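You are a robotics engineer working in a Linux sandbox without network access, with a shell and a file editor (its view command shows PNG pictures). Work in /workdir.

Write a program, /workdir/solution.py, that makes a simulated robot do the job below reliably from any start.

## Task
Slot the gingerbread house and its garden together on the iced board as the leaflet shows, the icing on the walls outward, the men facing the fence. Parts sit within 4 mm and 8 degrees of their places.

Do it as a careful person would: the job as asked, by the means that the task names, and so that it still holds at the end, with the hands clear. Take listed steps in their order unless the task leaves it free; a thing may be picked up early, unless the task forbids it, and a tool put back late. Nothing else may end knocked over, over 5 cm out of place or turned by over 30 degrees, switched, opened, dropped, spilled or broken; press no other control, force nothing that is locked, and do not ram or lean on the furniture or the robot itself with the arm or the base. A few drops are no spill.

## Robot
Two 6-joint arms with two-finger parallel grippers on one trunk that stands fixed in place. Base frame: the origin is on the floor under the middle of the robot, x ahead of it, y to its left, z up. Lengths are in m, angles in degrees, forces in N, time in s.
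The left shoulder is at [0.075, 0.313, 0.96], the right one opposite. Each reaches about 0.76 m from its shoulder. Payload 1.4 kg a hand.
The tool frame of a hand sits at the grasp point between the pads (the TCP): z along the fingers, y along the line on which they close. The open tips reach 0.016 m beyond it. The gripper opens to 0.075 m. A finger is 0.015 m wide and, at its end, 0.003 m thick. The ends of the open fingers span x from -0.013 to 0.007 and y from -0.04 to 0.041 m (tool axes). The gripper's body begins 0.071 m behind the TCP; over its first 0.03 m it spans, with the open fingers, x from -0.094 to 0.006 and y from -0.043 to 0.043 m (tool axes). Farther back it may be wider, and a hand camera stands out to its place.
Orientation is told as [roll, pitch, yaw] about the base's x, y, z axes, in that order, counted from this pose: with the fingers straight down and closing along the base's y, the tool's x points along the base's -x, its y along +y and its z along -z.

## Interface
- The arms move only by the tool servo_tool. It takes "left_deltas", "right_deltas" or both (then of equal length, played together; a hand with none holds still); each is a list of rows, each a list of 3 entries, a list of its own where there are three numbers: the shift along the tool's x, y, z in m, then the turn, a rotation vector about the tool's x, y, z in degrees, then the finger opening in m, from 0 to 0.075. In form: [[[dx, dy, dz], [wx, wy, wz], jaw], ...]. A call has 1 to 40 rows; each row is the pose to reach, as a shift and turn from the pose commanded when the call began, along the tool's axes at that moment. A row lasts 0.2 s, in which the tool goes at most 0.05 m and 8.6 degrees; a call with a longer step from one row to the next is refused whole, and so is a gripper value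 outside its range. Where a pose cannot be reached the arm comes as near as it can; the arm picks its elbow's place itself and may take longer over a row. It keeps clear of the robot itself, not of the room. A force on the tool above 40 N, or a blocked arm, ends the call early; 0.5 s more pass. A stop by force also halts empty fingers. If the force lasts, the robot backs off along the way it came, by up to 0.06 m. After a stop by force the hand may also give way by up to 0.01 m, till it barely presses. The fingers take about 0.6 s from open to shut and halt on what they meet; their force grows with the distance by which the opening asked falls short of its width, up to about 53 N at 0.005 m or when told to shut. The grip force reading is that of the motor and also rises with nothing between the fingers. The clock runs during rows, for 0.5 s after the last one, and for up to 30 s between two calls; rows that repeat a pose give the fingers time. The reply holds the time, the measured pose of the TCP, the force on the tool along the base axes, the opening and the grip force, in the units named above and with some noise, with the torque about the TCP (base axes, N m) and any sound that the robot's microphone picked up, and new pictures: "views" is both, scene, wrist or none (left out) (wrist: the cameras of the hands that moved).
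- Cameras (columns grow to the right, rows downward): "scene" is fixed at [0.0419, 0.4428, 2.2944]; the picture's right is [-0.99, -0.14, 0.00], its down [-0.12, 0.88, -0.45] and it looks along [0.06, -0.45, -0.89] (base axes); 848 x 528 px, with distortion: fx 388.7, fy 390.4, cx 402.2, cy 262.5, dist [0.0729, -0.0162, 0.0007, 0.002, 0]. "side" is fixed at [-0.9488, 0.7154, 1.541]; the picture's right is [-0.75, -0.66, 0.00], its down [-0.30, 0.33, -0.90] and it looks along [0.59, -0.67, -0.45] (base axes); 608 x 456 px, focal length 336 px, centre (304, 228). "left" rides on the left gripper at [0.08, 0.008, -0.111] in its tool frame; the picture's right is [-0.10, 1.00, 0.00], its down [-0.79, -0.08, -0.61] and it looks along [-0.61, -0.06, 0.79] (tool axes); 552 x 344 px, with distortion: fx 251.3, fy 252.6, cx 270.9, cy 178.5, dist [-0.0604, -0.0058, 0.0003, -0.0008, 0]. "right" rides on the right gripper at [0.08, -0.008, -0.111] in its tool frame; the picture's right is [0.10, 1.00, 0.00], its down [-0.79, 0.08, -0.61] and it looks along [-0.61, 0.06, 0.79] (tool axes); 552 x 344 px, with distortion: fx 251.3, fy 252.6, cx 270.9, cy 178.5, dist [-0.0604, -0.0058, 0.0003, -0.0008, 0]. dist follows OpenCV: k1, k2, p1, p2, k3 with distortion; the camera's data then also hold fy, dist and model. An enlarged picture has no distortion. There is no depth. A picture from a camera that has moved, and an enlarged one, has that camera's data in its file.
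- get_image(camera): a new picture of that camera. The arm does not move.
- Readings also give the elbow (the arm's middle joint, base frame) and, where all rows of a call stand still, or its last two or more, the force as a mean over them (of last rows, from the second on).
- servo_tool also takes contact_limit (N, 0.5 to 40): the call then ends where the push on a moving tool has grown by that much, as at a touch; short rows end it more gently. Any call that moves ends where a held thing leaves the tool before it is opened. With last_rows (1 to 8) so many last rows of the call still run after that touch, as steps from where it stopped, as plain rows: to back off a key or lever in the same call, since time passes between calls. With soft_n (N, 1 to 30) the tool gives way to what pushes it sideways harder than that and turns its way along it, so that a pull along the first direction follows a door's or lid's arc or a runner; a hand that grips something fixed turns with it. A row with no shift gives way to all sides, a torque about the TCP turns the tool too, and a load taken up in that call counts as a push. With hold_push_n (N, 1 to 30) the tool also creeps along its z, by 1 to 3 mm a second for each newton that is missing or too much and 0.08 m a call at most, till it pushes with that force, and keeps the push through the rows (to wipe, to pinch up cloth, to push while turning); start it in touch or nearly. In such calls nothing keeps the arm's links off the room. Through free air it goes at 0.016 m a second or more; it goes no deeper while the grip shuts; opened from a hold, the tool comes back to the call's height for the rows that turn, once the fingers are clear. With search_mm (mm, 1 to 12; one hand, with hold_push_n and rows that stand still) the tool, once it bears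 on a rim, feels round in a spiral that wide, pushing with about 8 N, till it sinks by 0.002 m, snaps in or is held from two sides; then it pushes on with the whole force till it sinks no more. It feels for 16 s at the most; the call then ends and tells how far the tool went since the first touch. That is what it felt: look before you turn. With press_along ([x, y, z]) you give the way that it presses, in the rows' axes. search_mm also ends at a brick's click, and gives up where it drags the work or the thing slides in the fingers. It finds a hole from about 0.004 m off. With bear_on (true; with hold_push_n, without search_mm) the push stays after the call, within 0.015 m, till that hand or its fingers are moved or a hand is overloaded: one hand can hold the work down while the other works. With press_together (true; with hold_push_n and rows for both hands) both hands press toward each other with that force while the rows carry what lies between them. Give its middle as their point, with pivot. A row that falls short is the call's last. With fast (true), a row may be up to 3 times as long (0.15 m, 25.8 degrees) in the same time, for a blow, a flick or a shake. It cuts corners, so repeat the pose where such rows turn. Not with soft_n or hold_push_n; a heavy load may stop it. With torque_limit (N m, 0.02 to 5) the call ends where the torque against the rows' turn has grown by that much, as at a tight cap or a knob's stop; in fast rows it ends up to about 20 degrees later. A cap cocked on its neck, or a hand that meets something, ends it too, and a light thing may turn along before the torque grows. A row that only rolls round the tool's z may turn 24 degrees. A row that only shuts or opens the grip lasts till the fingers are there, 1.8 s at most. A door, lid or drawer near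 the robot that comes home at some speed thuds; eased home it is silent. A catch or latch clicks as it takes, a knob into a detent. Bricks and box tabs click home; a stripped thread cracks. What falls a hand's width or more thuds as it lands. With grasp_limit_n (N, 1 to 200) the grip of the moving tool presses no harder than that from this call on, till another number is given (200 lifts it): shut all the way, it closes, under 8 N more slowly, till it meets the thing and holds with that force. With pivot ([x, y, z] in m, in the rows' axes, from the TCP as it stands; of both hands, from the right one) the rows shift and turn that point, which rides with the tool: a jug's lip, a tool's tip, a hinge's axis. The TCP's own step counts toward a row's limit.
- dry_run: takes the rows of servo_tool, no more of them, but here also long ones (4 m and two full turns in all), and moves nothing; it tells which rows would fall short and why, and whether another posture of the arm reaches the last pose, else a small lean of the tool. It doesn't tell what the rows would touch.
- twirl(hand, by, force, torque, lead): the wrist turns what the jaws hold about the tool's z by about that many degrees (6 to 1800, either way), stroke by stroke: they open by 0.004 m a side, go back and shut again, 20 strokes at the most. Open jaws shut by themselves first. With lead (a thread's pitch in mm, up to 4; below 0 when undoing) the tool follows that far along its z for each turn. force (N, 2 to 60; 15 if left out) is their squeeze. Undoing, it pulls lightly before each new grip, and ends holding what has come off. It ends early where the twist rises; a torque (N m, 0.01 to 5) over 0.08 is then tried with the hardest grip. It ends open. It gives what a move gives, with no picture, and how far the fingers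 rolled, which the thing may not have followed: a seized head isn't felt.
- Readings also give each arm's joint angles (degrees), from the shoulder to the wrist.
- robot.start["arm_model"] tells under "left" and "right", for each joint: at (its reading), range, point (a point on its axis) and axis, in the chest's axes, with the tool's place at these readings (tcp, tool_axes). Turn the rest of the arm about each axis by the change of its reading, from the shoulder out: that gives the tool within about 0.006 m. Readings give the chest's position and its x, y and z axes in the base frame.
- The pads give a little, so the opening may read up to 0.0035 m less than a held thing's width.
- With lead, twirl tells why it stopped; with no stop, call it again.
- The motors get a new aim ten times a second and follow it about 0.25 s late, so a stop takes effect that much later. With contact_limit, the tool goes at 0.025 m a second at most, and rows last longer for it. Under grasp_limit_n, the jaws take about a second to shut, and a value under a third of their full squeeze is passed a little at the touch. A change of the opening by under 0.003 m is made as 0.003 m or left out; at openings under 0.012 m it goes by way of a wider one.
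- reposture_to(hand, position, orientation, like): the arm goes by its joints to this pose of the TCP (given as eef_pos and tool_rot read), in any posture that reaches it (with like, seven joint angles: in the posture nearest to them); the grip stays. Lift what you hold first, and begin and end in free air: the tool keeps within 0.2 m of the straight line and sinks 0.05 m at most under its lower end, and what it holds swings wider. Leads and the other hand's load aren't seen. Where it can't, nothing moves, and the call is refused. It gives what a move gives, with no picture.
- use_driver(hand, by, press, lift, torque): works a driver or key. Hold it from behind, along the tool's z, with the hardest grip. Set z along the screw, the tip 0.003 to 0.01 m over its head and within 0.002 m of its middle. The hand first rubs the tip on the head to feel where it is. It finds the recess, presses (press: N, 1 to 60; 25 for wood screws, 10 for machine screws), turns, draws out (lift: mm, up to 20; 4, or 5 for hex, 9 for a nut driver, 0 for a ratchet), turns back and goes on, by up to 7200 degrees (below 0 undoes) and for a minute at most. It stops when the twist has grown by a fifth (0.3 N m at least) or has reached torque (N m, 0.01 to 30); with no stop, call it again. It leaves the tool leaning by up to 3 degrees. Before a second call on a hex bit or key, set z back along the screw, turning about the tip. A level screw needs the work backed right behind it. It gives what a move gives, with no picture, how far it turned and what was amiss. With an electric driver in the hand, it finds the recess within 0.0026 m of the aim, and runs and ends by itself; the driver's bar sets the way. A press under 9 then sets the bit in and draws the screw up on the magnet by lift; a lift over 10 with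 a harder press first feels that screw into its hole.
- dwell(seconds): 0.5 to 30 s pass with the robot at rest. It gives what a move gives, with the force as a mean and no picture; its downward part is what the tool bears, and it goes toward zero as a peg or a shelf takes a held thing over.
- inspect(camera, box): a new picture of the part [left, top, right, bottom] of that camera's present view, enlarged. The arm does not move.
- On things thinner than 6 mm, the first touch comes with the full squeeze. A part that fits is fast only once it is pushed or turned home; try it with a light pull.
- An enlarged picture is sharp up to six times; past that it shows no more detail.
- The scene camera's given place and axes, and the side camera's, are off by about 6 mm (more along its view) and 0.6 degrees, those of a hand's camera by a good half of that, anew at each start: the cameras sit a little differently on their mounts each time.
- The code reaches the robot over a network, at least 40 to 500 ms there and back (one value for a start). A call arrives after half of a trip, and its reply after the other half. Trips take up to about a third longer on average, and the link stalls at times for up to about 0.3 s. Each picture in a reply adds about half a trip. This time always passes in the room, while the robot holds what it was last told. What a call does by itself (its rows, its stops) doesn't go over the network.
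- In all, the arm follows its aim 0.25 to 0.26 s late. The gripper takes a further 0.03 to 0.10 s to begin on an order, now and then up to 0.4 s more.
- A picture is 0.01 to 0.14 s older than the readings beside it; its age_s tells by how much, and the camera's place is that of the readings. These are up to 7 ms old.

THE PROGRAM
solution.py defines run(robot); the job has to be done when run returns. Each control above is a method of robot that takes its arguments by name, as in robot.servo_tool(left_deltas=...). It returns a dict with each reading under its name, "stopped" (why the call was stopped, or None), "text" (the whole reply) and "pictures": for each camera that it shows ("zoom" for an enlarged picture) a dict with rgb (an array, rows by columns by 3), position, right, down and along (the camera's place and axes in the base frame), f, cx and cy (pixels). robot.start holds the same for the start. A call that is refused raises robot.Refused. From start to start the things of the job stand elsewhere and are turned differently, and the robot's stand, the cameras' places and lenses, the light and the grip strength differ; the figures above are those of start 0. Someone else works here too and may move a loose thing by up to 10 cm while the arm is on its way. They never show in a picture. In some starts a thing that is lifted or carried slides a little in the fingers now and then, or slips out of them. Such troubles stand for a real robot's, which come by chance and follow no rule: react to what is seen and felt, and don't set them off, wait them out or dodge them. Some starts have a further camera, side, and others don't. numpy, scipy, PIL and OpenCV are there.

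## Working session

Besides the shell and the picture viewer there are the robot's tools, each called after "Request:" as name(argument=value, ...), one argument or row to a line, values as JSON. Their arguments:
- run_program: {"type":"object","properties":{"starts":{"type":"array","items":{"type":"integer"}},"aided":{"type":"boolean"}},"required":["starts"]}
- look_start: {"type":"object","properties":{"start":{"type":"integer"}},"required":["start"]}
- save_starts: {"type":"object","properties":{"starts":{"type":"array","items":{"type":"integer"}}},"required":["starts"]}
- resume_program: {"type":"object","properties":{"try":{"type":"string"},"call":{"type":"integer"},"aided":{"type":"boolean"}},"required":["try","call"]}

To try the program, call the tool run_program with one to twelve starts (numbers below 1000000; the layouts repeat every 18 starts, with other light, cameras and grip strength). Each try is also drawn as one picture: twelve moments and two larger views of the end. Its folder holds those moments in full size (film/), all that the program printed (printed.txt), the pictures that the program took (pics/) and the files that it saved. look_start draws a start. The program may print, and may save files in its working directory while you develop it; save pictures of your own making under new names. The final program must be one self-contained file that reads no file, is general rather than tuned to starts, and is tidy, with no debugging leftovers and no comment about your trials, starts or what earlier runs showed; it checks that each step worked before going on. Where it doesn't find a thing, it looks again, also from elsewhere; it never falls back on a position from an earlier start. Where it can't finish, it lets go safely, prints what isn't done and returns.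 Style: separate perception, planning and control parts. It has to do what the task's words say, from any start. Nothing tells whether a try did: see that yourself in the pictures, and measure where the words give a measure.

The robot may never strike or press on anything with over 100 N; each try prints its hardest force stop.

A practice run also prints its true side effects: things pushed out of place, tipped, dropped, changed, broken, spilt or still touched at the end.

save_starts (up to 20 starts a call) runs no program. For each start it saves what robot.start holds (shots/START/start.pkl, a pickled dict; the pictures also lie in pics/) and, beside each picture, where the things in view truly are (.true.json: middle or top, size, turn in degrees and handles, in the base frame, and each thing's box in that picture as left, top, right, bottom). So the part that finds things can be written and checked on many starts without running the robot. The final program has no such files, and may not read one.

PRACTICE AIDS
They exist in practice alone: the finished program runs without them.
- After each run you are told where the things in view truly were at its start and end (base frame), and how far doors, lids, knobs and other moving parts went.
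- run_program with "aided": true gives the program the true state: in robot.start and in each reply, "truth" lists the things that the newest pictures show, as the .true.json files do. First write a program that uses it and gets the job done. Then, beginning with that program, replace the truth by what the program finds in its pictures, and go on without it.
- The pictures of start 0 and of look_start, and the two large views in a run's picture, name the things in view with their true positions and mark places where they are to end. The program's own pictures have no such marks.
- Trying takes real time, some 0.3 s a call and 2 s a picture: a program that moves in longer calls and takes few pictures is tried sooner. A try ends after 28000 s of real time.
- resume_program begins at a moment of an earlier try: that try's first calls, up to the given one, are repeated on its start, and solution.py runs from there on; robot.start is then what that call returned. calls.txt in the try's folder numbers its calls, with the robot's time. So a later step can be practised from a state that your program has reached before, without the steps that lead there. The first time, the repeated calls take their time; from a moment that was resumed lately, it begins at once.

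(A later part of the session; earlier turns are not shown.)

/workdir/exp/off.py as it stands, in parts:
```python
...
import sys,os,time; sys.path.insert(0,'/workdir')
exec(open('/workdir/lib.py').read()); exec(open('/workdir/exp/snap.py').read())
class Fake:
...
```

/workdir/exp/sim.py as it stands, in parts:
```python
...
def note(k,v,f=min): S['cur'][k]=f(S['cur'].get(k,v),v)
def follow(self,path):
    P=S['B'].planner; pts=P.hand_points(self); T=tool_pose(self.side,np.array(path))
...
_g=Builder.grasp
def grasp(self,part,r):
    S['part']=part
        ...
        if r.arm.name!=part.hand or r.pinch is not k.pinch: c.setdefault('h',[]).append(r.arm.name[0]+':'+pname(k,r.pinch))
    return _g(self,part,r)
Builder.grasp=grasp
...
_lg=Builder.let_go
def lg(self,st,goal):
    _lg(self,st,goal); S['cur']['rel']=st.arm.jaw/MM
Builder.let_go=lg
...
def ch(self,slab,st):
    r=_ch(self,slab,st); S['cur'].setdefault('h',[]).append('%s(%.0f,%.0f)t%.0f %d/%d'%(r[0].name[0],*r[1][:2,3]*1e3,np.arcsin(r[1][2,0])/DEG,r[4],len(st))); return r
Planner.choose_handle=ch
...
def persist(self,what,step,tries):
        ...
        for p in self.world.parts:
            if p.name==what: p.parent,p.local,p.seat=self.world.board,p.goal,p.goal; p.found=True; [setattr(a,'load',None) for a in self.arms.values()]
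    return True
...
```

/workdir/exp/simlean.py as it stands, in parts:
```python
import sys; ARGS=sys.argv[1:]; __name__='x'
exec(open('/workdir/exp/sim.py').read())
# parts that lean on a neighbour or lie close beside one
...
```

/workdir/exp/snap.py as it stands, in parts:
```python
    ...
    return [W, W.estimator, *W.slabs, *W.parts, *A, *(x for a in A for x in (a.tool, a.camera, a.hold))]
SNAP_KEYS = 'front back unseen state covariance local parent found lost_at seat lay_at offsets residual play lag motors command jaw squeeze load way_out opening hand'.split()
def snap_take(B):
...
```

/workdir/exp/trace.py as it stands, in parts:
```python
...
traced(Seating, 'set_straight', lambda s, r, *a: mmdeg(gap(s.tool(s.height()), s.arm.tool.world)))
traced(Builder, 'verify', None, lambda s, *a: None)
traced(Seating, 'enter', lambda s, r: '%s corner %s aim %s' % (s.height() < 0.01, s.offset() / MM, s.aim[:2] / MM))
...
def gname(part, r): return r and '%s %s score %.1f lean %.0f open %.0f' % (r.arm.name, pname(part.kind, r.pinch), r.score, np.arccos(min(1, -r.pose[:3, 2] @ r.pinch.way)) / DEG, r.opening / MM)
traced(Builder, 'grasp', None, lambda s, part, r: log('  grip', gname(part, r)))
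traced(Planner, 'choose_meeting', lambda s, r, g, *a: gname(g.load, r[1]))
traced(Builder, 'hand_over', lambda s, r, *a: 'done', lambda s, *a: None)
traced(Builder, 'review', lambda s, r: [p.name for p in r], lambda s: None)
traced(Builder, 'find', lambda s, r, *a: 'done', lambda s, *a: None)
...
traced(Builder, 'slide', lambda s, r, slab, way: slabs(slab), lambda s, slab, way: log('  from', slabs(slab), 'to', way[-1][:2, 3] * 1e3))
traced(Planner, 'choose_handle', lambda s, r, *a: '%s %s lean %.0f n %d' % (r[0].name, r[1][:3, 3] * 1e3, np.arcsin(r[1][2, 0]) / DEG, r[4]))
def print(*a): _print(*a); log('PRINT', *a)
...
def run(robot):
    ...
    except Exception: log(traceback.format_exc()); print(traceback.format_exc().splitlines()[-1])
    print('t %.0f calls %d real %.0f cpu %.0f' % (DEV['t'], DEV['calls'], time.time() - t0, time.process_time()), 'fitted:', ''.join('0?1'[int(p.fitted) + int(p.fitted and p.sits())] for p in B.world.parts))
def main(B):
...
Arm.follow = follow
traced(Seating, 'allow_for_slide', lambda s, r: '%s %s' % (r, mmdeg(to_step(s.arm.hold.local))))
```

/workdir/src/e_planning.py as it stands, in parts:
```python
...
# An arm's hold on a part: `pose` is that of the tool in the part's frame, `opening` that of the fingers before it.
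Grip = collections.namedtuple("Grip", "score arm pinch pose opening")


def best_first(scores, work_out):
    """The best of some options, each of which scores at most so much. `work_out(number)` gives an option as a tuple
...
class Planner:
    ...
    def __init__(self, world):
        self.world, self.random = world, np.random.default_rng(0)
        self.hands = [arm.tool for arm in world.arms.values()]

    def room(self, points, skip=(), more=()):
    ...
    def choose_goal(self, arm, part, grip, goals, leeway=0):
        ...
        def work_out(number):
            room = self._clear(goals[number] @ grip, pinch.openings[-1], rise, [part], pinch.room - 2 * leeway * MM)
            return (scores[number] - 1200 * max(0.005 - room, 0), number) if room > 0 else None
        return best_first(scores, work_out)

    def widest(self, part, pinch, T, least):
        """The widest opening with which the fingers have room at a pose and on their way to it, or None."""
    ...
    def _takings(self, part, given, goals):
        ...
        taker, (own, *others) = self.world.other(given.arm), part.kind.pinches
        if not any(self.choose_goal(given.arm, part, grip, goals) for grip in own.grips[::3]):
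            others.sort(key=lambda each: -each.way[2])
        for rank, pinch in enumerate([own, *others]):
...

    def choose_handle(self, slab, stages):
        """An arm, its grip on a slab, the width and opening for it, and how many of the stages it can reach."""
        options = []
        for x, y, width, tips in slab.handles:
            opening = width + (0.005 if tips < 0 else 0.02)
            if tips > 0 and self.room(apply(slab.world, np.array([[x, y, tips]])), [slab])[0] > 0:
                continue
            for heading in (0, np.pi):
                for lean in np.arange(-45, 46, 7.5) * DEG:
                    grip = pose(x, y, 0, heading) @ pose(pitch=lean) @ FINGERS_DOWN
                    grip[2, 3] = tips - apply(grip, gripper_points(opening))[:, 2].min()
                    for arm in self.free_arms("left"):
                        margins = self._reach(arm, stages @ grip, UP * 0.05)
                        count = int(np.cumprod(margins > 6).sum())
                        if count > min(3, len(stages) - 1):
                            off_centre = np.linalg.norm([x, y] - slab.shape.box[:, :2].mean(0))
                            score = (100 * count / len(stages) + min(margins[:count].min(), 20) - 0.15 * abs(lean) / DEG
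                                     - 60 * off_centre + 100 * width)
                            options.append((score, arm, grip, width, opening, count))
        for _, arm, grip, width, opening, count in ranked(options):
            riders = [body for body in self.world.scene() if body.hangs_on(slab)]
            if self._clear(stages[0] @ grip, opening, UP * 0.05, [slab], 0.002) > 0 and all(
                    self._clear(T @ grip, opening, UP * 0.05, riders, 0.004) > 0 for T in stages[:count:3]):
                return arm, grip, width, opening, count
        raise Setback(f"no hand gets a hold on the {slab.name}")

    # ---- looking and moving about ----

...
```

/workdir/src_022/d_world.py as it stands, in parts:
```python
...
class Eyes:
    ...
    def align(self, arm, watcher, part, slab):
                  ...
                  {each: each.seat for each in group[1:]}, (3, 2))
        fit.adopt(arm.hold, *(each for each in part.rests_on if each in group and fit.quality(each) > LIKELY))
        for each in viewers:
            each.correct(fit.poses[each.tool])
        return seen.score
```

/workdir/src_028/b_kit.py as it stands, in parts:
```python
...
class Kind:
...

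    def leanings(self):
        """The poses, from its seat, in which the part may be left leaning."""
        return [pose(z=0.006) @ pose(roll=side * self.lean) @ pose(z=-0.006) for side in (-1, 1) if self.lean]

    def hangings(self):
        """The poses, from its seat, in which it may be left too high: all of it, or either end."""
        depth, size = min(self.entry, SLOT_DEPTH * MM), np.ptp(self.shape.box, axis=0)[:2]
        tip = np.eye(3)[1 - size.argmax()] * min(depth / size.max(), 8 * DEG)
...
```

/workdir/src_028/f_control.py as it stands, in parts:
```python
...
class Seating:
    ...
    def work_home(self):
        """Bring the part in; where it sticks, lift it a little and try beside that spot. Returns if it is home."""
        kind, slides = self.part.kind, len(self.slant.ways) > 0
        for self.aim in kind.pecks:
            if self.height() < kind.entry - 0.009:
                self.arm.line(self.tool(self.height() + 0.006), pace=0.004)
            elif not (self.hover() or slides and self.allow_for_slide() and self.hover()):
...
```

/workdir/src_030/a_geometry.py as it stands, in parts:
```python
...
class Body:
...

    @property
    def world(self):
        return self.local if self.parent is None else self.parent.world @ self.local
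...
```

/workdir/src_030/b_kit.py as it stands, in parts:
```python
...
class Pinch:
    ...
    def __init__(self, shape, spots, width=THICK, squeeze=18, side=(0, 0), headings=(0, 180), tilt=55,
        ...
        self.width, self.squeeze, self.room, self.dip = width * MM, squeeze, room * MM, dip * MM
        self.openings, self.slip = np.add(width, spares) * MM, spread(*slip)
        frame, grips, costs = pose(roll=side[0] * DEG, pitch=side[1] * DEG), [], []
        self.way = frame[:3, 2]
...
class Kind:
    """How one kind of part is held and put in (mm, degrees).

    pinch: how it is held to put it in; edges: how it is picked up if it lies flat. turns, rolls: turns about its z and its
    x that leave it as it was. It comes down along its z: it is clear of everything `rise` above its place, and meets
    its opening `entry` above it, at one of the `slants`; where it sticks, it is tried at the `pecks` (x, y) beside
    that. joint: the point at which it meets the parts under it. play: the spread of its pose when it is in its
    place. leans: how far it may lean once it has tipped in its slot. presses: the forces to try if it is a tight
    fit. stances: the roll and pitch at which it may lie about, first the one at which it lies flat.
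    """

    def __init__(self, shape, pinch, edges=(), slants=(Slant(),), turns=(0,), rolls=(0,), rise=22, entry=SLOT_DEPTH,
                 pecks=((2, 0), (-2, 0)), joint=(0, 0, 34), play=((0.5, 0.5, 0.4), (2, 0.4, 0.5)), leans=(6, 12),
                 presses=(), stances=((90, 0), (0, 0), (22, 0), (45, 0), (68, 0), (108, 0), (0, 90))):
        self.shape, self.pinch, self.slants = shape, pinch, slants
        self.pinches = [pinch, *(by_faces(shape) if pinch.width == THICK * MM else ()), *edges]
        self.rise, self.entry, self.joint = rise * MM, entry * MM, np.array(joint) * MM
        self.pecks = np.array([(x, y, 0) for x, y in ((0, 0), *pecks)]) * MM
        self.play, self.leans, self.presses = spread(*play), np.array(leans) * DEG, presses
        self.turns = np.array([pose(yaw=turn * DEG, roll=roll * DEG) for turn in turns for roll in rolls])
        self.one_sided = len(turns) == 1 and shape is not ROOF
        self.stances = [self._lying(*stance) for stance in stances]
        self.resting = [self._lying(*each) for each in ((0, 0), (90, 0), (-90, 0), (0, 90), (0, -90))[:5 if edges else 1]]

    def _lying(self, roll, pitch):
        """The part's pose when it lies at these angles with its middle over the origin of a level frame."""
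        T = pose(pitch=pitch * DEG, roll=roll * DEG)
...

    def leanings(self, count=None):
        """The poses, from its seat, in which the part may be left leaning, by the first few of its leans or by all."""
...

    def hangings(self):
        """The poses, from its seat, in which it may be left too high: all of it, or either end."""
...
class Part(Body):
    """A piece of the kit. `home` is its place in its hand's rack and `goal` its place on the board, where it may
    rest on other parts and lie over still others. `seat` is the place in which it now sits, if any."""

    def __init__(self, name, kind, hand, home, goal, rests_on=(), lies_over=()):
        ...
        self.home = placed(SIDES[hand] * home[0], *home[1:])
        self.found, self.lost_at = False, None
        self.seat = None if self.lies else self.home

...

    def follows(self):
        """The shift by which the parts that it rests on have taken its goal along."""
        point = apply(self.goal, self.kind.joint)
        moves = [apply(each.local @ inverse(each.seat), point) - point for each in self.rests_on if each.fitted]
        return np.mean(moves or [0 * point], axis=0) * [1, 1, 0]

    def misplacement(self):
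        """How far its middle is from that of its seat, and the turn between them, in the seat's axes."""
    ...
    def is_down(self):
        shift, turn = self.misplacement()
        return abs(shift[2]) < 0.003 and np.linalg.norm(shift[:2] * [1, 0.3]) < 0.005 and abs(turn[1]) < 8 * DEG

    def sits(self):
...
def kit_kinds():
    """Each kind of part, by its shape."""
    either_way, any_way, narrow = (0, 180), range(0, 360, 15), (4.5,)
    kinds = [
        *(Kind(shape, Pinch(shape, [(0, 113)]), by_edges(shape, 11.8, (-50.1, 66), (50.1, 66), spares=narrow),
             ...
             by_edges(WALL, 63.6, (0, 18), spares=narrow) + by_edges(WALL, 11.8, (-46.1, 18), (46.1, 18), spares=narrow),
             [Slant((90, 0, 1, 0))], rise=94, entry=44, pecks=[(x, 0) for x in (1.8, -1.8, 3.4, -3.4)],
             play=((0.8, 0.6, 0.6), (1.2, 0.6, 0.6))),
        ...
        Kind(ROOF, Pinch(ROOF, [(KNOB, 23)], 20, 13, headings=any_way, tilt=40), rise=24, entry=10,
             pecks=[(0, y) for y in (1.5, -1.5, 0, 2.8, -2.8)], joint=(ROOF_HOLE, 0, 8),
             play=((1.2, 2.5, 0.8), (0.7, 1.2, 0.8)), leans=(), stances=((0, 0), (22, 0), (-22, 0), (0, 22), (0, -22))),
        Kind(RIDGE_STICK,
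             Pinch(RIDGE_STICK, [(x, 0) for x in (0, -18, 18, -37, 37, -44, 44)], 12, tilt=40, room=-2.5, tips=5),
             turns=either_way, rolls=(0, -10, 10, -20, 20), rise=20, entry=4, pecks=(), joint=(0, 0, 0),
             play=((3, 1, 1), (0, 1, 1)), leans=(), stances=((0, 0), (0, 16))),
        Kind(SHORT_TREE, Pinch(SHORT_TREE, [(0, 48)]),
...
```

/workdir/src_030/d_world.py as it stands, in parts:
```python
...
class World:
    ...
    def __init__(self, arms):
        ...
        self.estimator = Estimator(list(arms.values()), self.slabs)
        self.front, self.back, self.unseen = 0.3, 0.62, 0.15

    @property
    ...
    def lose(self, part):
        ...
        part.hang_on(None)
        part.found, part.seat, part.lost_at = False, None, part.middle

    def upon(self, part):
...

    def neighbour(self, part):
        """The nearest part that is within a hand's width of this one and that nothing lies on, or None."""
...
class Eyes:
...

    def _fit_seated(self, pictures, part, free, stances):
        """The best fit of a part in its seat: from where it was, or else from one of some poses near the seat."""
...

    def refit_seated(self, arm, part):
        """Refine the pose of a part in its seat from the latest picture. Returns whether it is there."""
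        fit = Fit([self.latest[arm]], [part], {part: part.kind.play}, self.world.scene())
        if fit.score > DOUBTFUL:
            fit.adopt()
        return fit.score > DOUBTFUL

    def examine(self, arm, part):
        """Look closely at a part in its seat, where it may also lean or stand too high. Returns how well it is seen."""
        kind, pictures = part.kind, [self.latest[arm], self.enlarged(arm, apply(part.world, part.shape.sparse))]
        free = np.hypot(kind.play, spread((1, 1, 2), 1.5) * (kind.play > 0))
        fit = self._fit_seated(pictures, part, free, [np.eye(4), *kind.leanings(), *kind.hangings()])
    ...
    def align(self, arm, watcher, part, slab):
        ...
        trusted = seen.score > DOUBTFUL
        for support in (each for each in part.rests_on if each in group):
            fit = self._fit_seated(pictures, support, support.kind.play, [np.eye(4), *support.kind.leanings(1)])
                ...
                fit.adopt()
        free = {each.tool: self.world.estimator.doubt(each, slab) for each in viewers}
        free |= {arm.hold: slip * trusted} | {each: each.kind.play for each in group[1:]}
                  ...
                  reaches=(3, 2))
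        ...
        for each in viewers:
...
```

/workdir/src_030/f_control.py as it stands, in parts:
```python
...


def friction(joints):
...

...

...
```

```bash
cd /workdir
cat > /tmp/e1.py <<'EOF'
from ed import *
f='f_control.py'
sub(f,'''TOUCH_FORCE, SLAB_GRIP_FORCE = 7, 50
''','''TOUCH_FORCE, SLAB_GRIP_FORCE = 7, 50
# The narrowest opening at which the fingers stop without touching: they hold a biscuit between them as in a cage.
CAGE = 0.0122
''')
between(f,'def friction(joints):','class Arm:','''class Friction:
    """By how much each joint trails its command. A Kalman filter learns how that differs from the usual: as a part
    that stays the same and as a part that goes with the way in which the joint turns."""

    def __init__(self):
        self.extra, self.covariance = np.zeros((6, 2)), np.array([np.eye(2)] * 6) * (0.15 * DEG) ** 2

    def lag(self, joints, way):
        """The shoulder and the wrist trail more as they bear more."""
        upper_arm, hand = np.sin(joints[1]), np.sin(joints[1:4].sum())
        band = FRICTION + np.array([0, 0.83 * upper_arm + 0.18 * hand, 0, 0.4 * hand, 0, 0]) * DEG
        return self.extra[:, 0] - SAG + way * (band + self.extra[:, 1])

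    def learn(self, way, short):
        """A move in free air has ended so far short of its aim."""
        slopes = np.c_[np.ones(6), way] * (np.abs(way) > 0.99)[:, None]
        self.covariance += np.eye(2) * (0.01 * DEG) ** 2
        shared = (self.covariance @ slopes[..., None])[..., 0]
        variance = np.maximum((shared * slopes).sum(1) + (0.14 * DEG) ** 2, (short / 2.5) ** 2)
        self.extra += shared * (short / variance)[:, None]
        self.covariance -= shared[:, :, None] * shared[:, None] / variance[:, None, None]


''')
sub(f,'''        self.play = np.zeros(6)
        self.lag = np.zeros((2, 6))
''','''        self.play, self.friction = np.zeros(6), Friction()
''')
between(f,'    def follow(self, path):','    def push(self, point, steps):','''    def follow(self, path, free=False):
        """Pass through joint angles, a row each. `free` tells that nothing is touched on the way."""
        way, last, motors, commands = np.zeros(6), self.joints, [], []
        for joints in path:
            way = np.clip(way + (joints - last) / (0.1 * DEG), -1, 1)
            motors.append(joints - self.offsets + BACKLASH * way + self.play * (1 - np.abs(way)))
            commands.append(motors[-1] + self.friction.lag(joints, way))
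            last = joints
        reply = self._send(commands + commands[-1:])
        for passed in motors[:-2]:
            self._turn_motors(passed)
        self.read(reply)
        if free:
            self.friction.learn(way, motors[-1] - self.motors)

    def line(self, goal, pace=0.012, free=False):
        """Go straight to a goal, `pace` metres in a row."""
        start = self.tool.world
        step = gap(start, goal)
        count = 1 + int(max(np.linalg.norm(step[:3]), np.linalg.norm(step[3:]) * 0.12) / pace)
        poses = np.array([start @ from_step(step * k / count) for k in range(1, count + 1)])
        self.follow(self.within_range(self.solve(poses)), free)

    def settle(self, goal, points, tolerance):
        """In free air, bring points that ride on the tool to their places at `goal`."""
        for _ in range(2):
            if np.linalg.norm(apply(goal, points) - apply(self.tool.world, points), axis=1).max() > tolerance:
                self.line(goal, free=True)

''')
between(f,'    def take(self, part, grip):','    def reach_in(','''    def take(self, part, grip, firmly=True):
        """Shut the fingers on a part that they have come to in a grip, or just cage it. It rides on the tool now."""
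        target = part.world @ grip.pose
        if firmly:
            self.shut(grip.pinch.width, grip.pinch.squeeze)
        else:
            self.set_jaw(CAGE)
        off = gap(target, self.tool.world) * [1, 0, 1, 0, 1, 0]
        self.load, self.pinch, self.hold.local = part, grip.pinch, np.eye(4)
        part.parent, part.local, part.seat = self.hold, inverse(grip.pose @ from_step(off)), None

    def release(self, opening):
        """Open the fingers; a thin part comes to rest in a cage first, so that it does not tip over."""
        if self.jaw < CAGE and self.pinch.thin:
            self.set_jaw(CAGE)
        self.set_jaw(opening)
        self.load = None

''')
sub(f,'''        self.line(shifted(target, clear))
''','''        self.line(shifted(target, clear), free=True)
''')
sub(f,'''    PRESS, NUDGE = 1.6, 1.8

    def __init__(self, arm, part, slab, goal):
        self.arm, self.part, self.slab, self.goal = arm, part, slab, goal
        self.slant, self.aim = Slant(), np.zeros(3)
''','''    PRESS, NUDGE = 1.6, 1.8

    def __init__(self, arm, part, slab, goal):
        self.arm, self.part, self.slab, self.goal = arm, part, slab, goal
        self.slant, self.aim = Slant(), np.zeros(3)
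        self.slack = 0.003 if slab.shape is BOARD else 0.006
''')
between(f,'    def work_home(self):',None,'''    def sweep(self, way):
        """A part has come to lie on top of its pegs. Set it down well to one side and slide it across under a light
        press: the pegs go along as far as their play lets them, and then it finds them."""
        way = way * np.copysign(1, self.offset() @ way)
        self.arm.line(self.tool(self.part.kind.entry + 0.005, self.offset() * [1, 1, 0]), pace=0.005)
        self.aim = -0.006 * way
        if self.hover():
            self.sink(0, Slant())
            for reach in np.arange(-2, 15, 4) * MM:
                if self.height() < self.slack or self.offset() @ way < reach - 0.011:
                    break
                self.push([(self.tool(self.height() - 0.002, reach * way - self.aim), self.PRESS * (0.4 * way - UP), 5)])
            self.aim = -0.0015 * way
            self.arm.line(self.tool(self.height()), pace=0.003)
            self.sink(0, Slant())

    def work_home(self):
        """Bring the part in; where it sticks, lift it a little and try beside that spot. Returns whether it is home."""
        kind, slides, lead = self.part.kind, len(self.slant.ways) > 0, self.part.follows(self.goal)
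        for self.aim in lead + kind.pecks:
            if self.height() < kind.entry - 0.009:
                self.arm.line(self.tool(self.height() + 0.006), pace=0.004)
            elif not (self.hover() or slides and self.allow_for_slide() and self.hover()):
                return False
            elif slides:
                self.enter()
            self.sink(0, Slant(), kind.presses if self.height() < kind.entry + 0.002 else ())
            if self.height() < self.slack:
                return True
        if kind.sweep is not None and self.slab.shape is BOARD:
            self.sweep(kind.sweep)
        return self.height() < self.slack

    def lies_home(self):
        """Whether all of the part's foot is down in its place."""
        low, high = self.part.shape.box
        foot = box_points(low, [*high[:2], low[2]], 1)
        off = apply(inverse(self.slab.world @ self.goal) @ self.part.world, foot) - foot
        return np.abs(off[:, 2]).max() < self.slack + 0.0005 and np.abs(off[:, :2]).max() < 0.005

    def set_straight(self):
        """Bring the top of a part that is home to where it belongs, and with it the parts that it rests on. As these
        have play, go a little past that."""
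        self.aim, self.slant = np.zeros(3), Slant()
        height = self.height()
        off = (self.arm.tool.world - self.tool(height))[:3, 3] @ (self.slab.world @ self.goal)[:3, :3] * [1, 1, 0]
        self.aim = -off / max(4, np.linalg.norm(off) / 0.002)
        for _ in range(3):
            if np.linalg.norm((self.tool(self.height()) - self.arm.tool.world)[:3, 3]) > 0.0013:
                self.arm.line(self.tool(height), pace=0.003)
''')

f='b_kit.py'
sub(f,'''        self.openings, self.slip = np.add(width, spares) * MM, spread(*slip)
''','''        self.openings, self.slip, self.thin = np.add(width, spares) * MM, spread(*slip), width == THICK
''')
between(f,'    """How one kind of part is held','    def _lying(self','''    """How one kind of part is held and put in (mm, degrees).

    pinch: how it is held to put it in; edges: how it is picked up if it lies flat. turns, rolls: turns about its z
    and its x that leave it as it was. It comes down along its z: it is clear of everything `rise` above its place,
    and meets its opening `entry` above it, at one of the `slants`. Where it sticks, it is tried at the `pecks` (x, y)
    beside that, or slid along `sweep`. presses: the forces to try if it is a tight fit. joint: the point at which it
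    meets the parts under it. play: the spread of its pose when it is in its place. leans: how far it may lean once
    it has tipped in its slot. ridge: the axis along which it shifts when the gables under it have tipped.
    stances: the roll and pitch at which it may lie about, first the one at which it lies flat.
    """

    def __init__(self, shape, pinch, edges=(), slants=(Slant(),), turns=(0,), rolls=(0,), rise=22, entry=SLOT_DEPTH,
                 pecks=(), sweep=None, presses=(), joint=(0, 0, 34), play=((0.5, 0.5, 0.4), (2, 0.4, 0.5)),
                 leans=(6, 12), ridge=None, stances=((90, 0), (0, 0), (22, 0), (45, 0), (68, 0), (108, 0), (0, 90))):
        self.shape, self.pinch, self.slants, self.sweep, self.ridge = shape, pinch, slants, sweep, ridge
        self.pinches = [pinch, *(by_faces(shape) if pinch.thin else ()), *edges]
        self.rise, self.entry, self.joint = rise * MM, entry * MM, np.array(joint) * MM
        self.pecks = np.array([(x, y, 0) for x, y in ((0, 0), *pecks)]) * MM
        self.play, self.leans, self.presses = spread(*play), np.array(leans) * DEG, presses
        self.turns = np.array([pose(yaw=turn * DEG, roll=roll * DEG) for turn in turns for roll in rolls])
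        self.one_sided = len(turns) == 1 and shape is not ROOF
        self.stances = [self._lying(*stance) for stance in stances]
        self.resting = [self._lying(*each) for each in ((0, 0), (90, 0), (-90, 0), (0, 90), (0, -90))[:5 if edges else 1]]

''')
between(f,'    def leanings(self','    def hangings(self)','''    def leanings(self):
        """The poses, from its seat, in which it may be left when it has tipped, or the parts under it have."""
        if self.ridge is not None:
            return [pose(*self.ridge * shift * MM) for shift in (-4.5, 4.5, -9, 9, -13.5, 13.5)]
        return [pose(z=0.006, roll=side * lean) @ pose(z=-0.006) for lean in self.leans for side in (-1, 1)]

''')
sub(f,'''    rest on other parts and lie over still others. `seat` is the place in which it now sits, if any."""
''','''    rest on other parts and lie over still others. `seat` is the place in which it now sits, if any. It is `checked`
    if it has been seen to sit well on the board since it was last touched."""
''')
sub(f,'''        self.found, self.lost_at = False, None
''','''        self.found, self.checked, self.lost_at = False, False, None
''')
between(f,'''    @property
    def done(self):''','    def misplacement(self):','''    def follows(self, place):
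        """The shift, in its own axes, by which the parts that it rests on have taken its place along, if that is
        its goal."""
        point = apply(self.goal, self.kind.joint)
        moves = [apply(each.local @ inverse(each.seat), point) - point for each in self.rests_on
                 if each.fitted and near(place @ pose(), self.goal, 1, 360)]
        return np.mean(moves or [0 * point], axis=0) @ place[:3, :3] * [1, 1, 0]

''')
sub(f,'''        return abs(shift[2]) < 0.003 and np.linalg.norm(shift[:2] * [1, 0.3]) < 0.005 and abs(turn[1]) < 8 * DEG
''','''        loose = np.eye(3)[1] if self.kind.ridge is None else self.kind.ridge
        return abs(shift[2]) < 0.003 and np.linalg.norm((shift * (1 - 0.7 * loose))[:2]) < 0.005 and abs(turn[1]) < 6 * DEG
''')
sub(f,'''    either_way, any_way, narrow = (0, 180), range(0, 360, 15), (4.5,)
''','''    either_way, any_way, narrow, (x_axis, y_axis, _) = (0, 180), range(0, 360, 15), (4.5,), np.eye(3)
''')
sub(f,'''             pecks=[(0, y) for y in (1.5, -1.5, 0, 2.8, -2.8)], joint=(ROOF_HOLE, 0, 8),
             play=((1.2, 2.5, 0.8), (0.7, 1.2, 0.8)), leans=(), stances=((0, 0), (22, 0), (-22, 0), (0, 22), (0, -22))),
''','''             sweep=y_axis, joint=(ROOF_HOLE, 0, 8), play=((1.2, 2.5, 0.8), (0.7, 1.2, 0.8)), leans=(), ridge=y_axis,
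             stances=((0, 0), (22, 0), (-22, 0), (0, 22), (0, -22))),
''')
sub(f,'''rise=20, entry=4, pecks=(), joint=(0, 0, 0),
             play=((3, 1, 1), (0, 1, 1)), leans=(), stances''','''rise=20, entry=4, joint=(0, 0, 0),
             play=((3, 1, 1), (0, 1, 1)), leans=(), ridge=x_axis, stances''')
EOF
PYTHONPATH=. python /tmp/e1.py && sed -n 95,110p src/a_geometry.py && grep -n "def box_points" -A8 src/*.py | head -14
```

```text
def near(A, B, shift_mm=25, turn_deg=8):
    return bool((np.abs(gap(A, B)) < spread(shift_mm, turn_deg)).all())


def ranked(options):
    """Options, each a tuple that begins with its score, from the best to the worst."""
    return sorted(options, key=lambda option: -option[0])


def highest(options):
    """The best of such options, or None. An option that is None does not count."""
    return max(filter(None, options), key=lambda option: option[0], default=None)


src/b_robot.py:113:def box_points(low, high, spacing):
src/b_robot.py-114-    axes = [np.linspace(a, b, int(np.ceil((b - a) / spacing)) + 1) for a, b in zip(low, high)]
src/b_robot.py-115-    grid = np.stack(np.meshgrid(*axes), -1).reshape(-1, 3)
src/b_robot.py-116-    return grid[((grid == low) | (grid == high)).any(1)]
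src/b_robot.py-117-
src/b_robot.py-118-
src/b_robot.py-119-@functools.lru_cache
src/b_robot.py-120-def gripper_points(opening):
src/b_robot.py-121-    """Points over the outside of the fingers, the gripper's body and its camera."""
```

```bash
cd /workdir && cat > /tmp/e2.py <<'EOF'
from ed import *
f='b_kit.py'
between(f,'    def follows(self, place):','    def misplacement(self):','''    def follows(self):
        """The shift by which the parts that it rests on have taken its goal along."""
        point = apply(self.goal, self.kind.joint)
        moves = [apply(each.local @ inverse(each.seat), point) - point for each in self.rests_on if each.fitted]
        return np.mean(moves or [0 * point], axis=0) * [1, 1, 0]

''')
sub(f,'''    beside that, or slid along `sweep`. presses: the forces to try if it is a tight fit. joint: the point at which it
    meets the parts under it. play: the spread of its pose when it is in its place. leans: how far it may lean once
    it has tipped in its slot. ridge: the axis along which it shifts when the gables under it have tipped.
    stances: the roll and pitch at which it may lie about, first the one at which it lies flat.
''','''    beside that. pegged: it goes over pegs. presses: the forces to try if it is a tight fit. joint: the point at which
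    it meets the parts under it. play: the spread of its pose when it is in its place. leans: how far it may lean once
    it has tipped in its slot. ridge: the axis along which it shifts when the gables under it have tipped.
    stances: the roll and pitch at which it may lie about, first the one at which it lies flat.
''')
sub(f,'pecks=(), sweep=None, presses=()','pecks=(), pegged=False, presses=()')
sub(f,'self.slants, self.sweep, self.ridge = shape, pinch, slants, sweep, ridge','self.slants, self.pegged, self.ridge = shape, pinch, slants, pegged, ridge')
sub(f,'sweep=y_axis, joint','pegged=True, joint')
sub(f,'pecks=[(x, 0) for x in (1.8, -1.8, 3.4, -3.4)]','pecks=((1.8, 0), (-1.8, 0))')

f='f_control.py'
sub(f,'''        self.slant, self.aim = Slant(), np.zeros(3)
        self.slack = 0.003 if slab.shape is BOARD else 0.006
''','''        self.slant, self.aim, self.final = Slant(), np.zeros(3), slab.shape is BOARD
        self.slack = 0.003 if self.final else 0.006
''')
sub(f,'''        kind, slides, lead = self.part.kind, len(self.slant.ways) > 0, self.part.follows(self.goal)
        for self.aim in lead + kind.pecks:
''','''        kind, slides = self.part.kind, len(self.slant.ways) > 0
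        lead = self.final * self.part.follows() @ self.goal[:3, :3] * [1, 1, 0]
        for self.aim in lead + kind.pecks:
''')
sub(f,'''        if kind.sweep is not None and self.slab.shape is BOARD:
            self.sweep(kind.sweep)
''','''        if kind.pegged and self.final:
            self.sweep(kind.ridge)
''')

f='d_world.py'
sub(f,'''        self.front, self.back, self.unseen = 0.3, 0.62, 0.15
''','''        self.front, self.back, self.unseen, self.disturbed = 0.3, 0.62, 0.15, False
''')
sub(f,'''        part.found, part.seat, part.lost_at = False, None, part.middle
''','''        part.found, part.checked, part.seat, part.lost_at = False, False, None, part.middle
''')
sub(f,'''    def neighbour(self, part):''','''    def disturb(self, part):
        """A part is worked on at its place on the board: it and all that is joined to it have to be checked anew."""
        joined = {part}
        for each in self.parts * 2:
            if (each.fitted or each is part) and joined & {each, *each.covers}:
                joined |= {each, *each.covers}
        for each in joined:
            each.checked = False
        self.disturbed = True

    def pending(self):
        """The parts that are not known to sit well, in their order. Under a roof that does, the house does too."""
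        return [part for part in self.parts if not part.checked
                and (part.lies or not part.fitted or not any(other.lies for other in self.upon(part)))]

    def neighbour(self, part):''')
between(f,'    def _fit_seated(self','    def refit_seated(','')
between(f,'''        free = np.hypot(kind.play, spread((1, 1, 2), 1.5)''','''        if fit.score > DOUBTFUL:
            fit.adopt()
        return fit.score

''','''        scene, free = self.world.scene(), {part: np.hypot(kind.play, spread((1, 1, 2), 1.5) * (kind.play > 0))}
        fits = [Fit(pictures, [part], free, scene, expected={part: part.seat}, reaches=(5, 3, 2, 2))]
        fits[0].score += 0.03
        for T in [np.eye(4), *kind.leanings(), *kind.hangings()] if fits[0].score < 0.9 else ():
            fits.append(Fit(pictures, [part], free, scene, {part: part.seat @ T}, {part: part.seat @ T}, (5, 3, 2, 2)))
        fit = best_of(fits)
''')
between(f,'''        for support in (each for each in part.rests_on if each in group):''','''        free = {each.tool: self.world.estimator.doubt(each, slab)''','')
sub(f,'''        fit.adopt(arm.hold, *(each for each in part.rests_on if each in group and fit.quality(each) > DOUBTFUL))
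''','''        fit.adopt(arm.hold, *(each for each in part.rests_on if each in group and fit.quality(each) > LIKELY
                              and (each.lies or watcher is not None)))
''')

f='e_planning.py'
sub(f,'''        self.hands = [arm.tool for arm in world.arms.values()]
''','''        self.hands, self.failed_handles = [arm.tool for arm in world.arms.values()], collections.Counter()
''')
sub(f,'''            room = self._clear(goals[number] @ grip, pinch.openings[-1], rise, [part], pinch.room - 2 * leeway * MM)
''','''            room = min(self._clear(goals[number] @ grip, opening, rise, [part], pinch.room - 2 * leeway * MM)
                       for opening in (pinch.openings[-1], pinch.width)[:1 if pinch.thin else 2])
''')
sub(f,'''    def widest(self, part, pinch, T, least):''','''    def can_place(self, arm, part, goals):
        """Whether an arm could put a part at one of the goals, if it had the right grip on it."""
        return any(self.choose_goal(arm, part, grip, goals) for grip in part.kind.pinch.grips[::3])

    def widest(self, part, pinch, T, least):''')
sub(f,'''        if not any(self.choose_goal(given.arm, part, grip, goals) for grip in own.grips[::3]):
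''','''        if not self.can_place(given.arm, part, goals):
''')
between(f,'    def choose_handle(self','    # ---- looking and moving about','''    def choose_handle(self, slab, stages):
        """A hold by which to slide a slab through the stages, or through as many of them as can be."""
        options = []
        for x, y, width, tips in slab.handles:
            opening = width + (0.005 if tips < 0 else 0.02)
            if tips > 0 and self.room(apply(slab.world, np.array([[x, y, tips]])), [slab])[0] > 0:
                continue
            off_centre = np.linalg.norm([x, y] - slab.shape.box[:, :2].mean(0))
            for heading, lean in itertools.product((0, np.pi), np.arange(-45, 46, 7.5) * DEG):
                grip = pose(x, y, 0, heading) @ pose(pitch=lean) @ FINGERS_DOWN
                grip[2, 3] = tips - apply(grip, gripper_points(opening))[:, 2].min()
                for arm in self.free_arms("left"):
                    margins, key = self._reach(arm, stages @ grip, UP * 0.05), (slab, arm, x, y)
                    count = int(np.cumprod(margins > 6).sum())
                    if count > min(3, len(stages) - 1):
                        score = (100 * count / len(stages) + min(margins[:count].min(), 20) - 0.15 * abs(lean) / DEG
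                                 - 60 * off_centre + 100 * width - 15 * self.failed_handles[key])
                        options.append(Handle(score, arm, grip, width, opening, count, key))
        riders = [body for body in self.world.scene() if body.hangs_on(slab)]
        for each in ranked(options):
            if self._clear(stages[0] @ each.pose, each.opening, UP * 0.05, [slab], 0.002) > 0 and all(
                    self._clear(T @ each.pose, each.opening, UP * 0.05, riders, 0.004) > 0
                    for T in stages[:each.count:3]):
                return each
        raise Setback(f"no hand gets a hold on the {slab.name}")

''')
sub(f,'''Grip = collections.namedtuple("Grip", "score arm pinch pose opening")
''','''Grip = collections.namedtuple("Grip", "score arm pinch pose opening")
# The same for a slab, with the width between the fingers and the number of stages through which the arm can take it.
Handle = collections.namedtuple("Handle", "score arm pose width opening count key")
''')

f='g_job.py'
sub(f,'''        self.parked, self.attempts = set(), dict.fromkeys(self.world.parts, 0)
''','''        self.parked, self.attempts = set(), collections.Counter()
''')
sub(f,'''        arm.follow(self.planner.route(arm, arm.within_range(joints)))
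''','''        arm.follow(self.planner.route(arm, arm.within_range(joints)), free=True)
''')
between(f,'''        arm, grip, width, opening, count = self.planner.choose_handle''','''        try:
            arm.drag(''','''        _, arm, grip, width, opening, count, key = self.planner.choose_handle(slab, self.planner.stages(slab, way))
        arm.jaw = opening
        if not self.approach(arm, slab, lambda: slab.world @ grip, UP * 0.035):
            raise Setback(f"the {slab.name} has been moved")
        try:
            arm.reach_in(slab.world @ grip, UP * 0.035, (opening - width) / 3)
            arm.shut(width, SLAB_GRIP_FORCE if width > THICK * MM else 18)
        except Setback:
            self.planner.failed_handles[key] += 1
            raise
        grip = inverse(slab.world) @ arm.tool.world
''')
sub(f,'''    def grasp(self, part, grip):
        """Pinch a part where it is."""
''','''    def grasp(self, part, grip, firmly=True):
        """Pinch a part where it is, or just cage it."""
''')
sub(f,'''        play = (grip.opening - pinch.width) / 4
        try:
''','''        play, self.attempts[part] = (grip.opening - pinch.width) / 4, 0
        if part.fitted:
            self.world.disturb(part)
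        try:
''')
sub(f,'''            arm.take(part, grip)
        except Setback:''','''            arm.take(part, grip, firmly)
        except Setback:''')
between(f,'    def fetch(self','    # ---- putting it in ----','''    def fetch(self, part, slab, place):
        """Get a part into a hand that can put it in a place on a slab. Returns that arm, and the place as it suits."""
        world, planner, places = self.world, self.planner, place @ part.kind.turns
        self.empty_hands(part)
        if not any(planner.can_place(arm, part, slab.world @ places) for arm in self.arms.values()):
            raise Setback("no hand reaches its place")
        for _ in range(4):
            if not part.found:
                self.find(part)
            if world.holder(part) is None:
                self.pick_up(part, slab.world @ places)
            arm = world.holder(part)
            if arm.pinch is part.kind.pinch:
                goal = planner.choose_goal(arm, part, inverse(arm.held), slab.world @ places, 2)
                if goal is not None:
                    return arm, places[goal[1]]
            if part.lies:
                self.lay(part, world.racks[arm.name], planner.choose_layover(arm, slab.world @ places))
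            elif slab is world.board and self.attempts[part]:
                self.stow(part)
            else:
                self.hand_over(arm, slab.world @ places)
        raise Setback("no hand holds it the right way")

''')
between(f,'    def carry(self','    def lay(self','''    def carry(self, part, slab, place):
        """Take a part, work it into a place on a slab and let go of it. Returns the arm that watches, if any."""
        arm, goal = self.fetch(part, slab, place)
        seating = Seating(arm, part, slab, goal)
        watcher = self.bring_over(seating)
        arm.way_out = shifted(seating.start(part.kind.rise), UP * 0.005)
        if seating.final:
            self.world.disturb(part)
        if not seating.work_home():
            if part.lies or seating.height() > 0.016:
                raise Setback("it does not go in")
            arm.rest()
            watcher = watcher or self.watch(arm, arm.way_out)
            self.align(arm, watcher, slab)
            if not seating.lies_home():
                raise Setback("it does not go all the way in")
        self.let_go(seating)
        return watcher

    def let_go(self, seating):
        arm, part, pinch = seating.arm, seating.part, seating.arm.pinch
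        seating.set_straight()
        arm.release(self.planner.widest(part, pinch, arm.tool.world, pinch.room + 0.002) or pinch.openings[-1])
        part.parent, part.local, part.seat = seating.slab, seating.goal, seating.goal
        arm.way_out = shifted(arm.tool.world, part.world[:3, :3] @ farther(pinch.clear, 0.015))
        arm.back_out()

''')
between(f,'    def examine(self','    def tidy_up(self','''    def examine(self, part):
        """Look how a part sits in its seat, from up to three sides. Returns how well it is seen there."""
        eyes, arm, seen = self.eyes, self.planner.free_arms(part.hand)[0], []

        def settled():
            if eyes.track(arm, part.parent):
                seen.append((eyes.examine(arm, part), part.local))
            return bool(seen) and (seen[-1][0] > LIKELY and part.sits() or len(seen) > 1 and highest(seen)[0] > LIKELY)
        self.look_for(arm, apply(part.world, part.shape.sparse[::3]), 0.24, settled, 3,
                      along=part.world[:3, 2 if part.lies else 1], backdrop=part.parent)
        if not seen:
            self.find_slab(arm, part.parent)
            raise Setback(f"the {part.parent.name} was out of sight")
        score, part.local = highest(seen)
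        return score

    def straighten(self, part):
        """Bring a part that leans or has shifted in its seat back there. A biscuit is just nudged, not pinched."""
        board, seat = self.world.board, part.seat
        self.grasp(part, self.planner.direct_grip(part, board.world @ seat[None]), not part.kind.pinch.thin)
        self.let_go(Seating(self.world.holder(part), part, board, seat))

    def review(self):
        """Look once more at all parts that later work may have disturbed, to check them."""
        world, eyes, board = self.world, self.eyes, self.world.board
        for part in world.parts:
            part.checked = False
        for arm in self.arms.values():
            points = np.vstack([apply(part.world, part.shape.sparse[::12]) for part in world.pending() or [board]])
            if world.pending() and self.look_for(arm, points, 0.3, lambda: eyes.locate(arm, board), 2, backdrop=board):
                for part in world.pending():
                    part.checked = part.fitted and eyes.confirm(arm, part)

    # ---- the whole ----

    def put_in(self, part):
        """Put a part in its place on the board. A grip that has not done it in several attempts is made anew."""
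        world = self.world
        self.uncover(part)
        if world.holder(part) is not None and self.attempts[part] > 4:
            self.stow(part)
        for slab in (world.racks[part.hand], world.board) if world.holder(part) is None else ():
            self.persist(slab.name, lambda: self.arrange(slab, 0.04), 2)
        watcher = self.carry(part, world.board, part.goal)
        if watcher is not None and self.eyes.locate(watcher, world.board):
            for each in world.pending():
                each.checked = each.fitted and self.eyes.confirm(watcher, each)

    def advance(self, part):
        """Do the next thing that a part needs: put it in, look at it, and take it out again or set it straight."""
        world = self.world
        if not part.found:
            self.find(part)
        if not part.fitted:
            self.put_in(part)
        if part.checked:
            return
        if self.examine(part) < DOUBTFUL:
            world.lose(part)
            raise Setback("it is not in its place")
        if not part.is_down():
            self.uncover(part)
            self.fetch(part, world.board, part.goal)
            raise Setback("it is not down in its place")
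        part.checked = part.sits()
        if not part.checked and not set(part.rests_on) & set(self.due()):
            self.straighten(part)

    def due(self):
        """The pending parts, but for those that are in their places and will not sit any better."""
        return [part for part in self.world.pending() if not part.fitted or self.setbacks[part] < PATIENCE]

    def work_through(self):
        """Work on the first part that is due, till none is. Returns False if one of them cannot be put in."""
        self.setbacks.clear()
        while self.due():
            part = self.due()[0]
            if self.setbacks[part] == PATIENCE:
                return False
            self.persist(part.name, lambda: self.advance(part), 1)
            self.setbacks[part] += not part.checked
        return True

    def build(self):
        """Do the job. Returns the parts that are not known to sit in their places."""
        world = self.world
        self.first_look()
        if self.persist("survey", self.survey, 3):
            for slab in world.slabs[::-1]:
                self.persist(slab.name, lambda: self.arrange(slab), 5)
            for _ in range(4):
                if not self.work_through() or not world.disturbed:
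                    break
                world.disturbed = False
                self.persist("review", self.review, 3)
        return world.pending()

''')
sub(f,'''        self.parked, self.attempts = set(), collections.Counter()
''','''        self.parked, self.attempts, self.setbacks = set(), collections.Counter(), collections.Counter()
''')
sub(f,'''class Builder:
''','''# How often a part may turn out not to sit in its place before it is given up.
PATIENCE = 12


class Builder:
''')
EOF
PYTHONPATH=. python /tmp/e2.py && cat lib.py | head -12 && cat src/[a-y]_*.py > /tmp/all.py && python -m pyflakes /tmp/all.py 2>&1 | head
```

```text
import glob,json,pickle
for _f in sorted(glob.glob('/workdir/src/[a-y]_*.py')): exec(compile(open(_f).read(),_f,'exec'))
np.set_printoptions(precision=4,suppress=True,linewidth=170)
def loadpic(base):
    p=json.load(open(base+'.json')); p['rgb']=cv2.imread(base+'.png')[:,:,::-1].copy(); return p
def mk(base):
    d=loadpic(base); return Picture(d,Body('cam',None,Picture.reported_pose(d)))
def draw(pic,contours,k=2):
    im=cv2.resize(np.clip(pic.rgb,0,255).astype('u1'),None,fx=k,fy=k,interpolation=cv2.INTER_CUBIC)
    im[cv2.resize(pic.blocked,None,fx=k,fy=k,interpolation=0)>0,2]=110
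    for c in contours:
        if c.picture is not pic or not len(c.points): continue
python3.13: No module named pyflakes
```

```bash
cd /workdir && cat > /tmp/e3.py <<'EOF'
from ed import *
between('f_control.py','    def release(self, opening):','    def reach_in(','')
f='g_job.py'
between(f,'    def let_go(self, seating):','        part.parent, part.local, part.seat = seating.slab','''    def let_go(self, seating):
        """Leave a part that is home standing straight. A biscuit comes to rest in a cage, so that it does not tip."""
        arm, part, pinch = seating.arm, seating.part, seating.arm.pinch
        seating.set_straight()
        if pinch.thin and arm.jaw != CAGE:
            arm.set_jaw(CAGE)
            seating.set_straight()
        arm.set_jaw(self.planner.widest(part, pinch, arm.tool.world, pinch.room + 0.002) or pinch.openings[-1])
''')
sub(f,'''        part.parent, part.local, part.seat = seating.slab, seating.goal, seating.goal
''','''        arm.load, part.parent, part.local, part.seat = None, seating.slab, seating.goal, seating.goal
''')
between(f,'''            points = np.vstack([apply(part.world, part.shape.sparse[::12])''','''    # ---- the whole''','''            points = [apply(part.world, part.shape.sparse[::12]) for part in world.pending()]
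            if points and self.look_for(arm, np.vstack(points), 0.3, lambda: eyes.locate(arm, board), 2, backdrop=board):
                self.confirm(arm)

''')
sub(f,'''    def review(self):''','''    def confirm(self, arm):
        """Check the pending parts on the board of which the arm's latest picture leaves no doubt."""
        for part in self.world.pending():
            part.checked = part.fitted and self.eyes.confirm(arm, part)

    def review(self):''')
sub(f,'''            for each in world.pending():
                each.checked = each.fitted and self.eyes.confirm(watcher, each)
''','''            self.confirm(watcher)
''')
f='/workdir/exp/trace.py'
sub(f,"traced(Builder, 'verify', None, lambda s, *a: None)","traced(Builder, 'advance', lambda s, r, p: 'checked' if p.checked else 'open', lambda s, *a: None)\ntraced(Builder, 'straighten', lambda s, r, *a: 'done', lambda s, p: DEV.update(goal=p.seat, slab=p.parent))\ntraced(Seating, 'sweep', lambda s, r, *a: s.offset() / MM, lambda s, *a: None)\ntraced(Seating, 'lies_home', lambda s, r: '%s %s' % (r, err(s.arm)))")
sub(f,"traced(Builder, 'review', lambda s, r: [p.name for p in r], lambda s: None)","traced(Builder, 'review', lambda s, r: [p.name for p in s.world.pending()], lambda s: None)")
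sub(f,"lambda s, part, r: log('  grip', gname(part, r))","lambda s, part, r, *a: log('  grip', gname(part, r), a)")
sub(f,"(r[0].name, r[1][:3, 3] * 1e3, np.arcsin(r[1][2, 0]) / DEG, r[4])","(r.arm.name, r.pose[:3, 3] * 1e3, np.arcsin(r.pose[2, 0]) / DEG, r.count)")
between(f,"def follow(self, path):","traced(Seating, 'allow_for_slide'","""def follow(self, path, free=False):
    m0 = self.motors.copy(); j0 = self.joints.copy(); _follow(self, path, free)
    JL.append(dict(t=DEV['t'], h=self.name, m0=m0, m=self.motors.copy(), c=self.command.copy(), free=free, want=path[-1] - j0, miss=self.joints - path[-1], n=len(path), load=self.load is not None, lag=self.friction.extra.copy()))
    if len(JL) % 20 == 0: pickle.dump(JL, open('joints.pkl', 'wb'))
Arm.follow = follow
""")
sub(f,"''.join('0?1'[int(p.fitted) + int(p.fitted and p.sits())] for p in B.world.parts)","''.join('0?1'[int(p.fitted) + int(p.fitted and p not in B.world.pending())] for p in B.world.parts)")
sub('/workdir/exp/snap.py',"found lost_at","found checked lost_at")
f='/workdir/exp/sim.py'
sub(f,"def follow(self,path):","def follow(self,path,free=False):")
sub(f,"def grasp(self,part,r):","def grasp(self,part,r,*a):")
sub(f,"return _g(self,part,r)","return _g(self,part,r,*a)")
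sub(f,"def lg(self,st,goal):\n    _lg(self,st,goal)","def lg(self,st):\n    _lg(self,st)")
sub(f,"(r[0].name[0],*r[1][:2,3]*1e3,np.arcsin(r[1][2,0])/DEG,r[4],len(st))","(r[1].name[0],*r[2][:2,3]*1e3,np.arcsin(r[2][2,0])/DEG,r[5],len(st))")
sub(f,"p.found=True; [setattr","p.found=p.checked=True; [setattr")
EOF
PYTHONPATH=. python /tmp/e3.py && export OMP_NUM_THREADS=1 && (timeout 550 python exp/sim.py 2,13,14 1 > /tmp/s1.txt 2>&1 & timeout 550 python exp/sim.py 4,6,9 2 > /tmp/s2.txt 2>&1; wait; cut -c1-200 /tmp/s1.txt /tmp/s2.txt)
```

```text
layout 2
  ridge stick    score -6 lean 15 open 36 room 2 marg 10 miss 0 face 90 vis 86 slants 1 smarg 19 sroom -3 rel 21 3s
  board          h ['l(-40,40)t0 6/6'] room 23 marg 14 miss 0 3s
layout 13
  ridge stick    score 10 lean 0 open 28 room 21 marg 9 miss 0 face 69 vis 75 slants 1 smarg 42 sroom -3 rel 36 2s
  right rack     h ['r(-5,-115)t-15 9/9'] room 26 marg 21 miss 0 2s
  left rack      h ['l(5,-115)t0 10/10'] room 11 marg 12 miss 0 0s
  board          h ['l(0,40)t-45 18/18'] room 24 marg 22 miss 0 0s
  window gable   score 13 lean 5 open 31 room 18 marg 2 miss 0 face 88 vis 90 slants 1 smarg 29 sroom 24 rel 31 1s
  tall tree      score 10 lean 10 open 31 room 18 marg 2 miss 0 slants 1 smarg 18 sroom 33 face 85 vis 89 rel 31 2s
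  left rack      h ['l(5,-88)t0 9/9'] room 39 marg 11 miss 0 0s
  right rack     h ['r(-5,-88)t22 9/9'] room 40 marg 11 miss 0 0s
layout 14
  board          h ['r(40,40)t0 4/4'] room 40 marg 4 miss 0 0s
  ridge stick    score -7 lean 0 open 36 room 3 marg 3 miss 0 slants 1 smarg 19 sroom 5 face 95 vis 82 rel 21 3s
layout 4
  board          h ['r(0,40)t-15 20/20'] room 40 marg 3 miss 0 0s
layout 6
  ridge stick    score 9 lean 0 open 36 room -2 marg 11 miss 0 face 87 vis 83 slants 1 smarg 45 sroom -3 rel 36 5s
  right rack     h ['r(-5,-115)t0 8/8'] room 26 marg 25 miss 0 5s
  left rack      h ['l(5,-115)t0 9/9'] room 24 marg 24 miss 0 1s
  board          h ['l(0,40)t-38 20/20'] room 25 marg 18 miss 0 0s
  left rack      h ['l(5,-88)t0 9/9'] room 40 marg 20 miss 0 0s
  right rack     h ['r(-5,-88)t0 8/8'] room 40 marg 18 miss 0 0s
layout 9
  board          h ['r(40,40)t0 17/17'] room 40 marg 10 miss 0 0s
```

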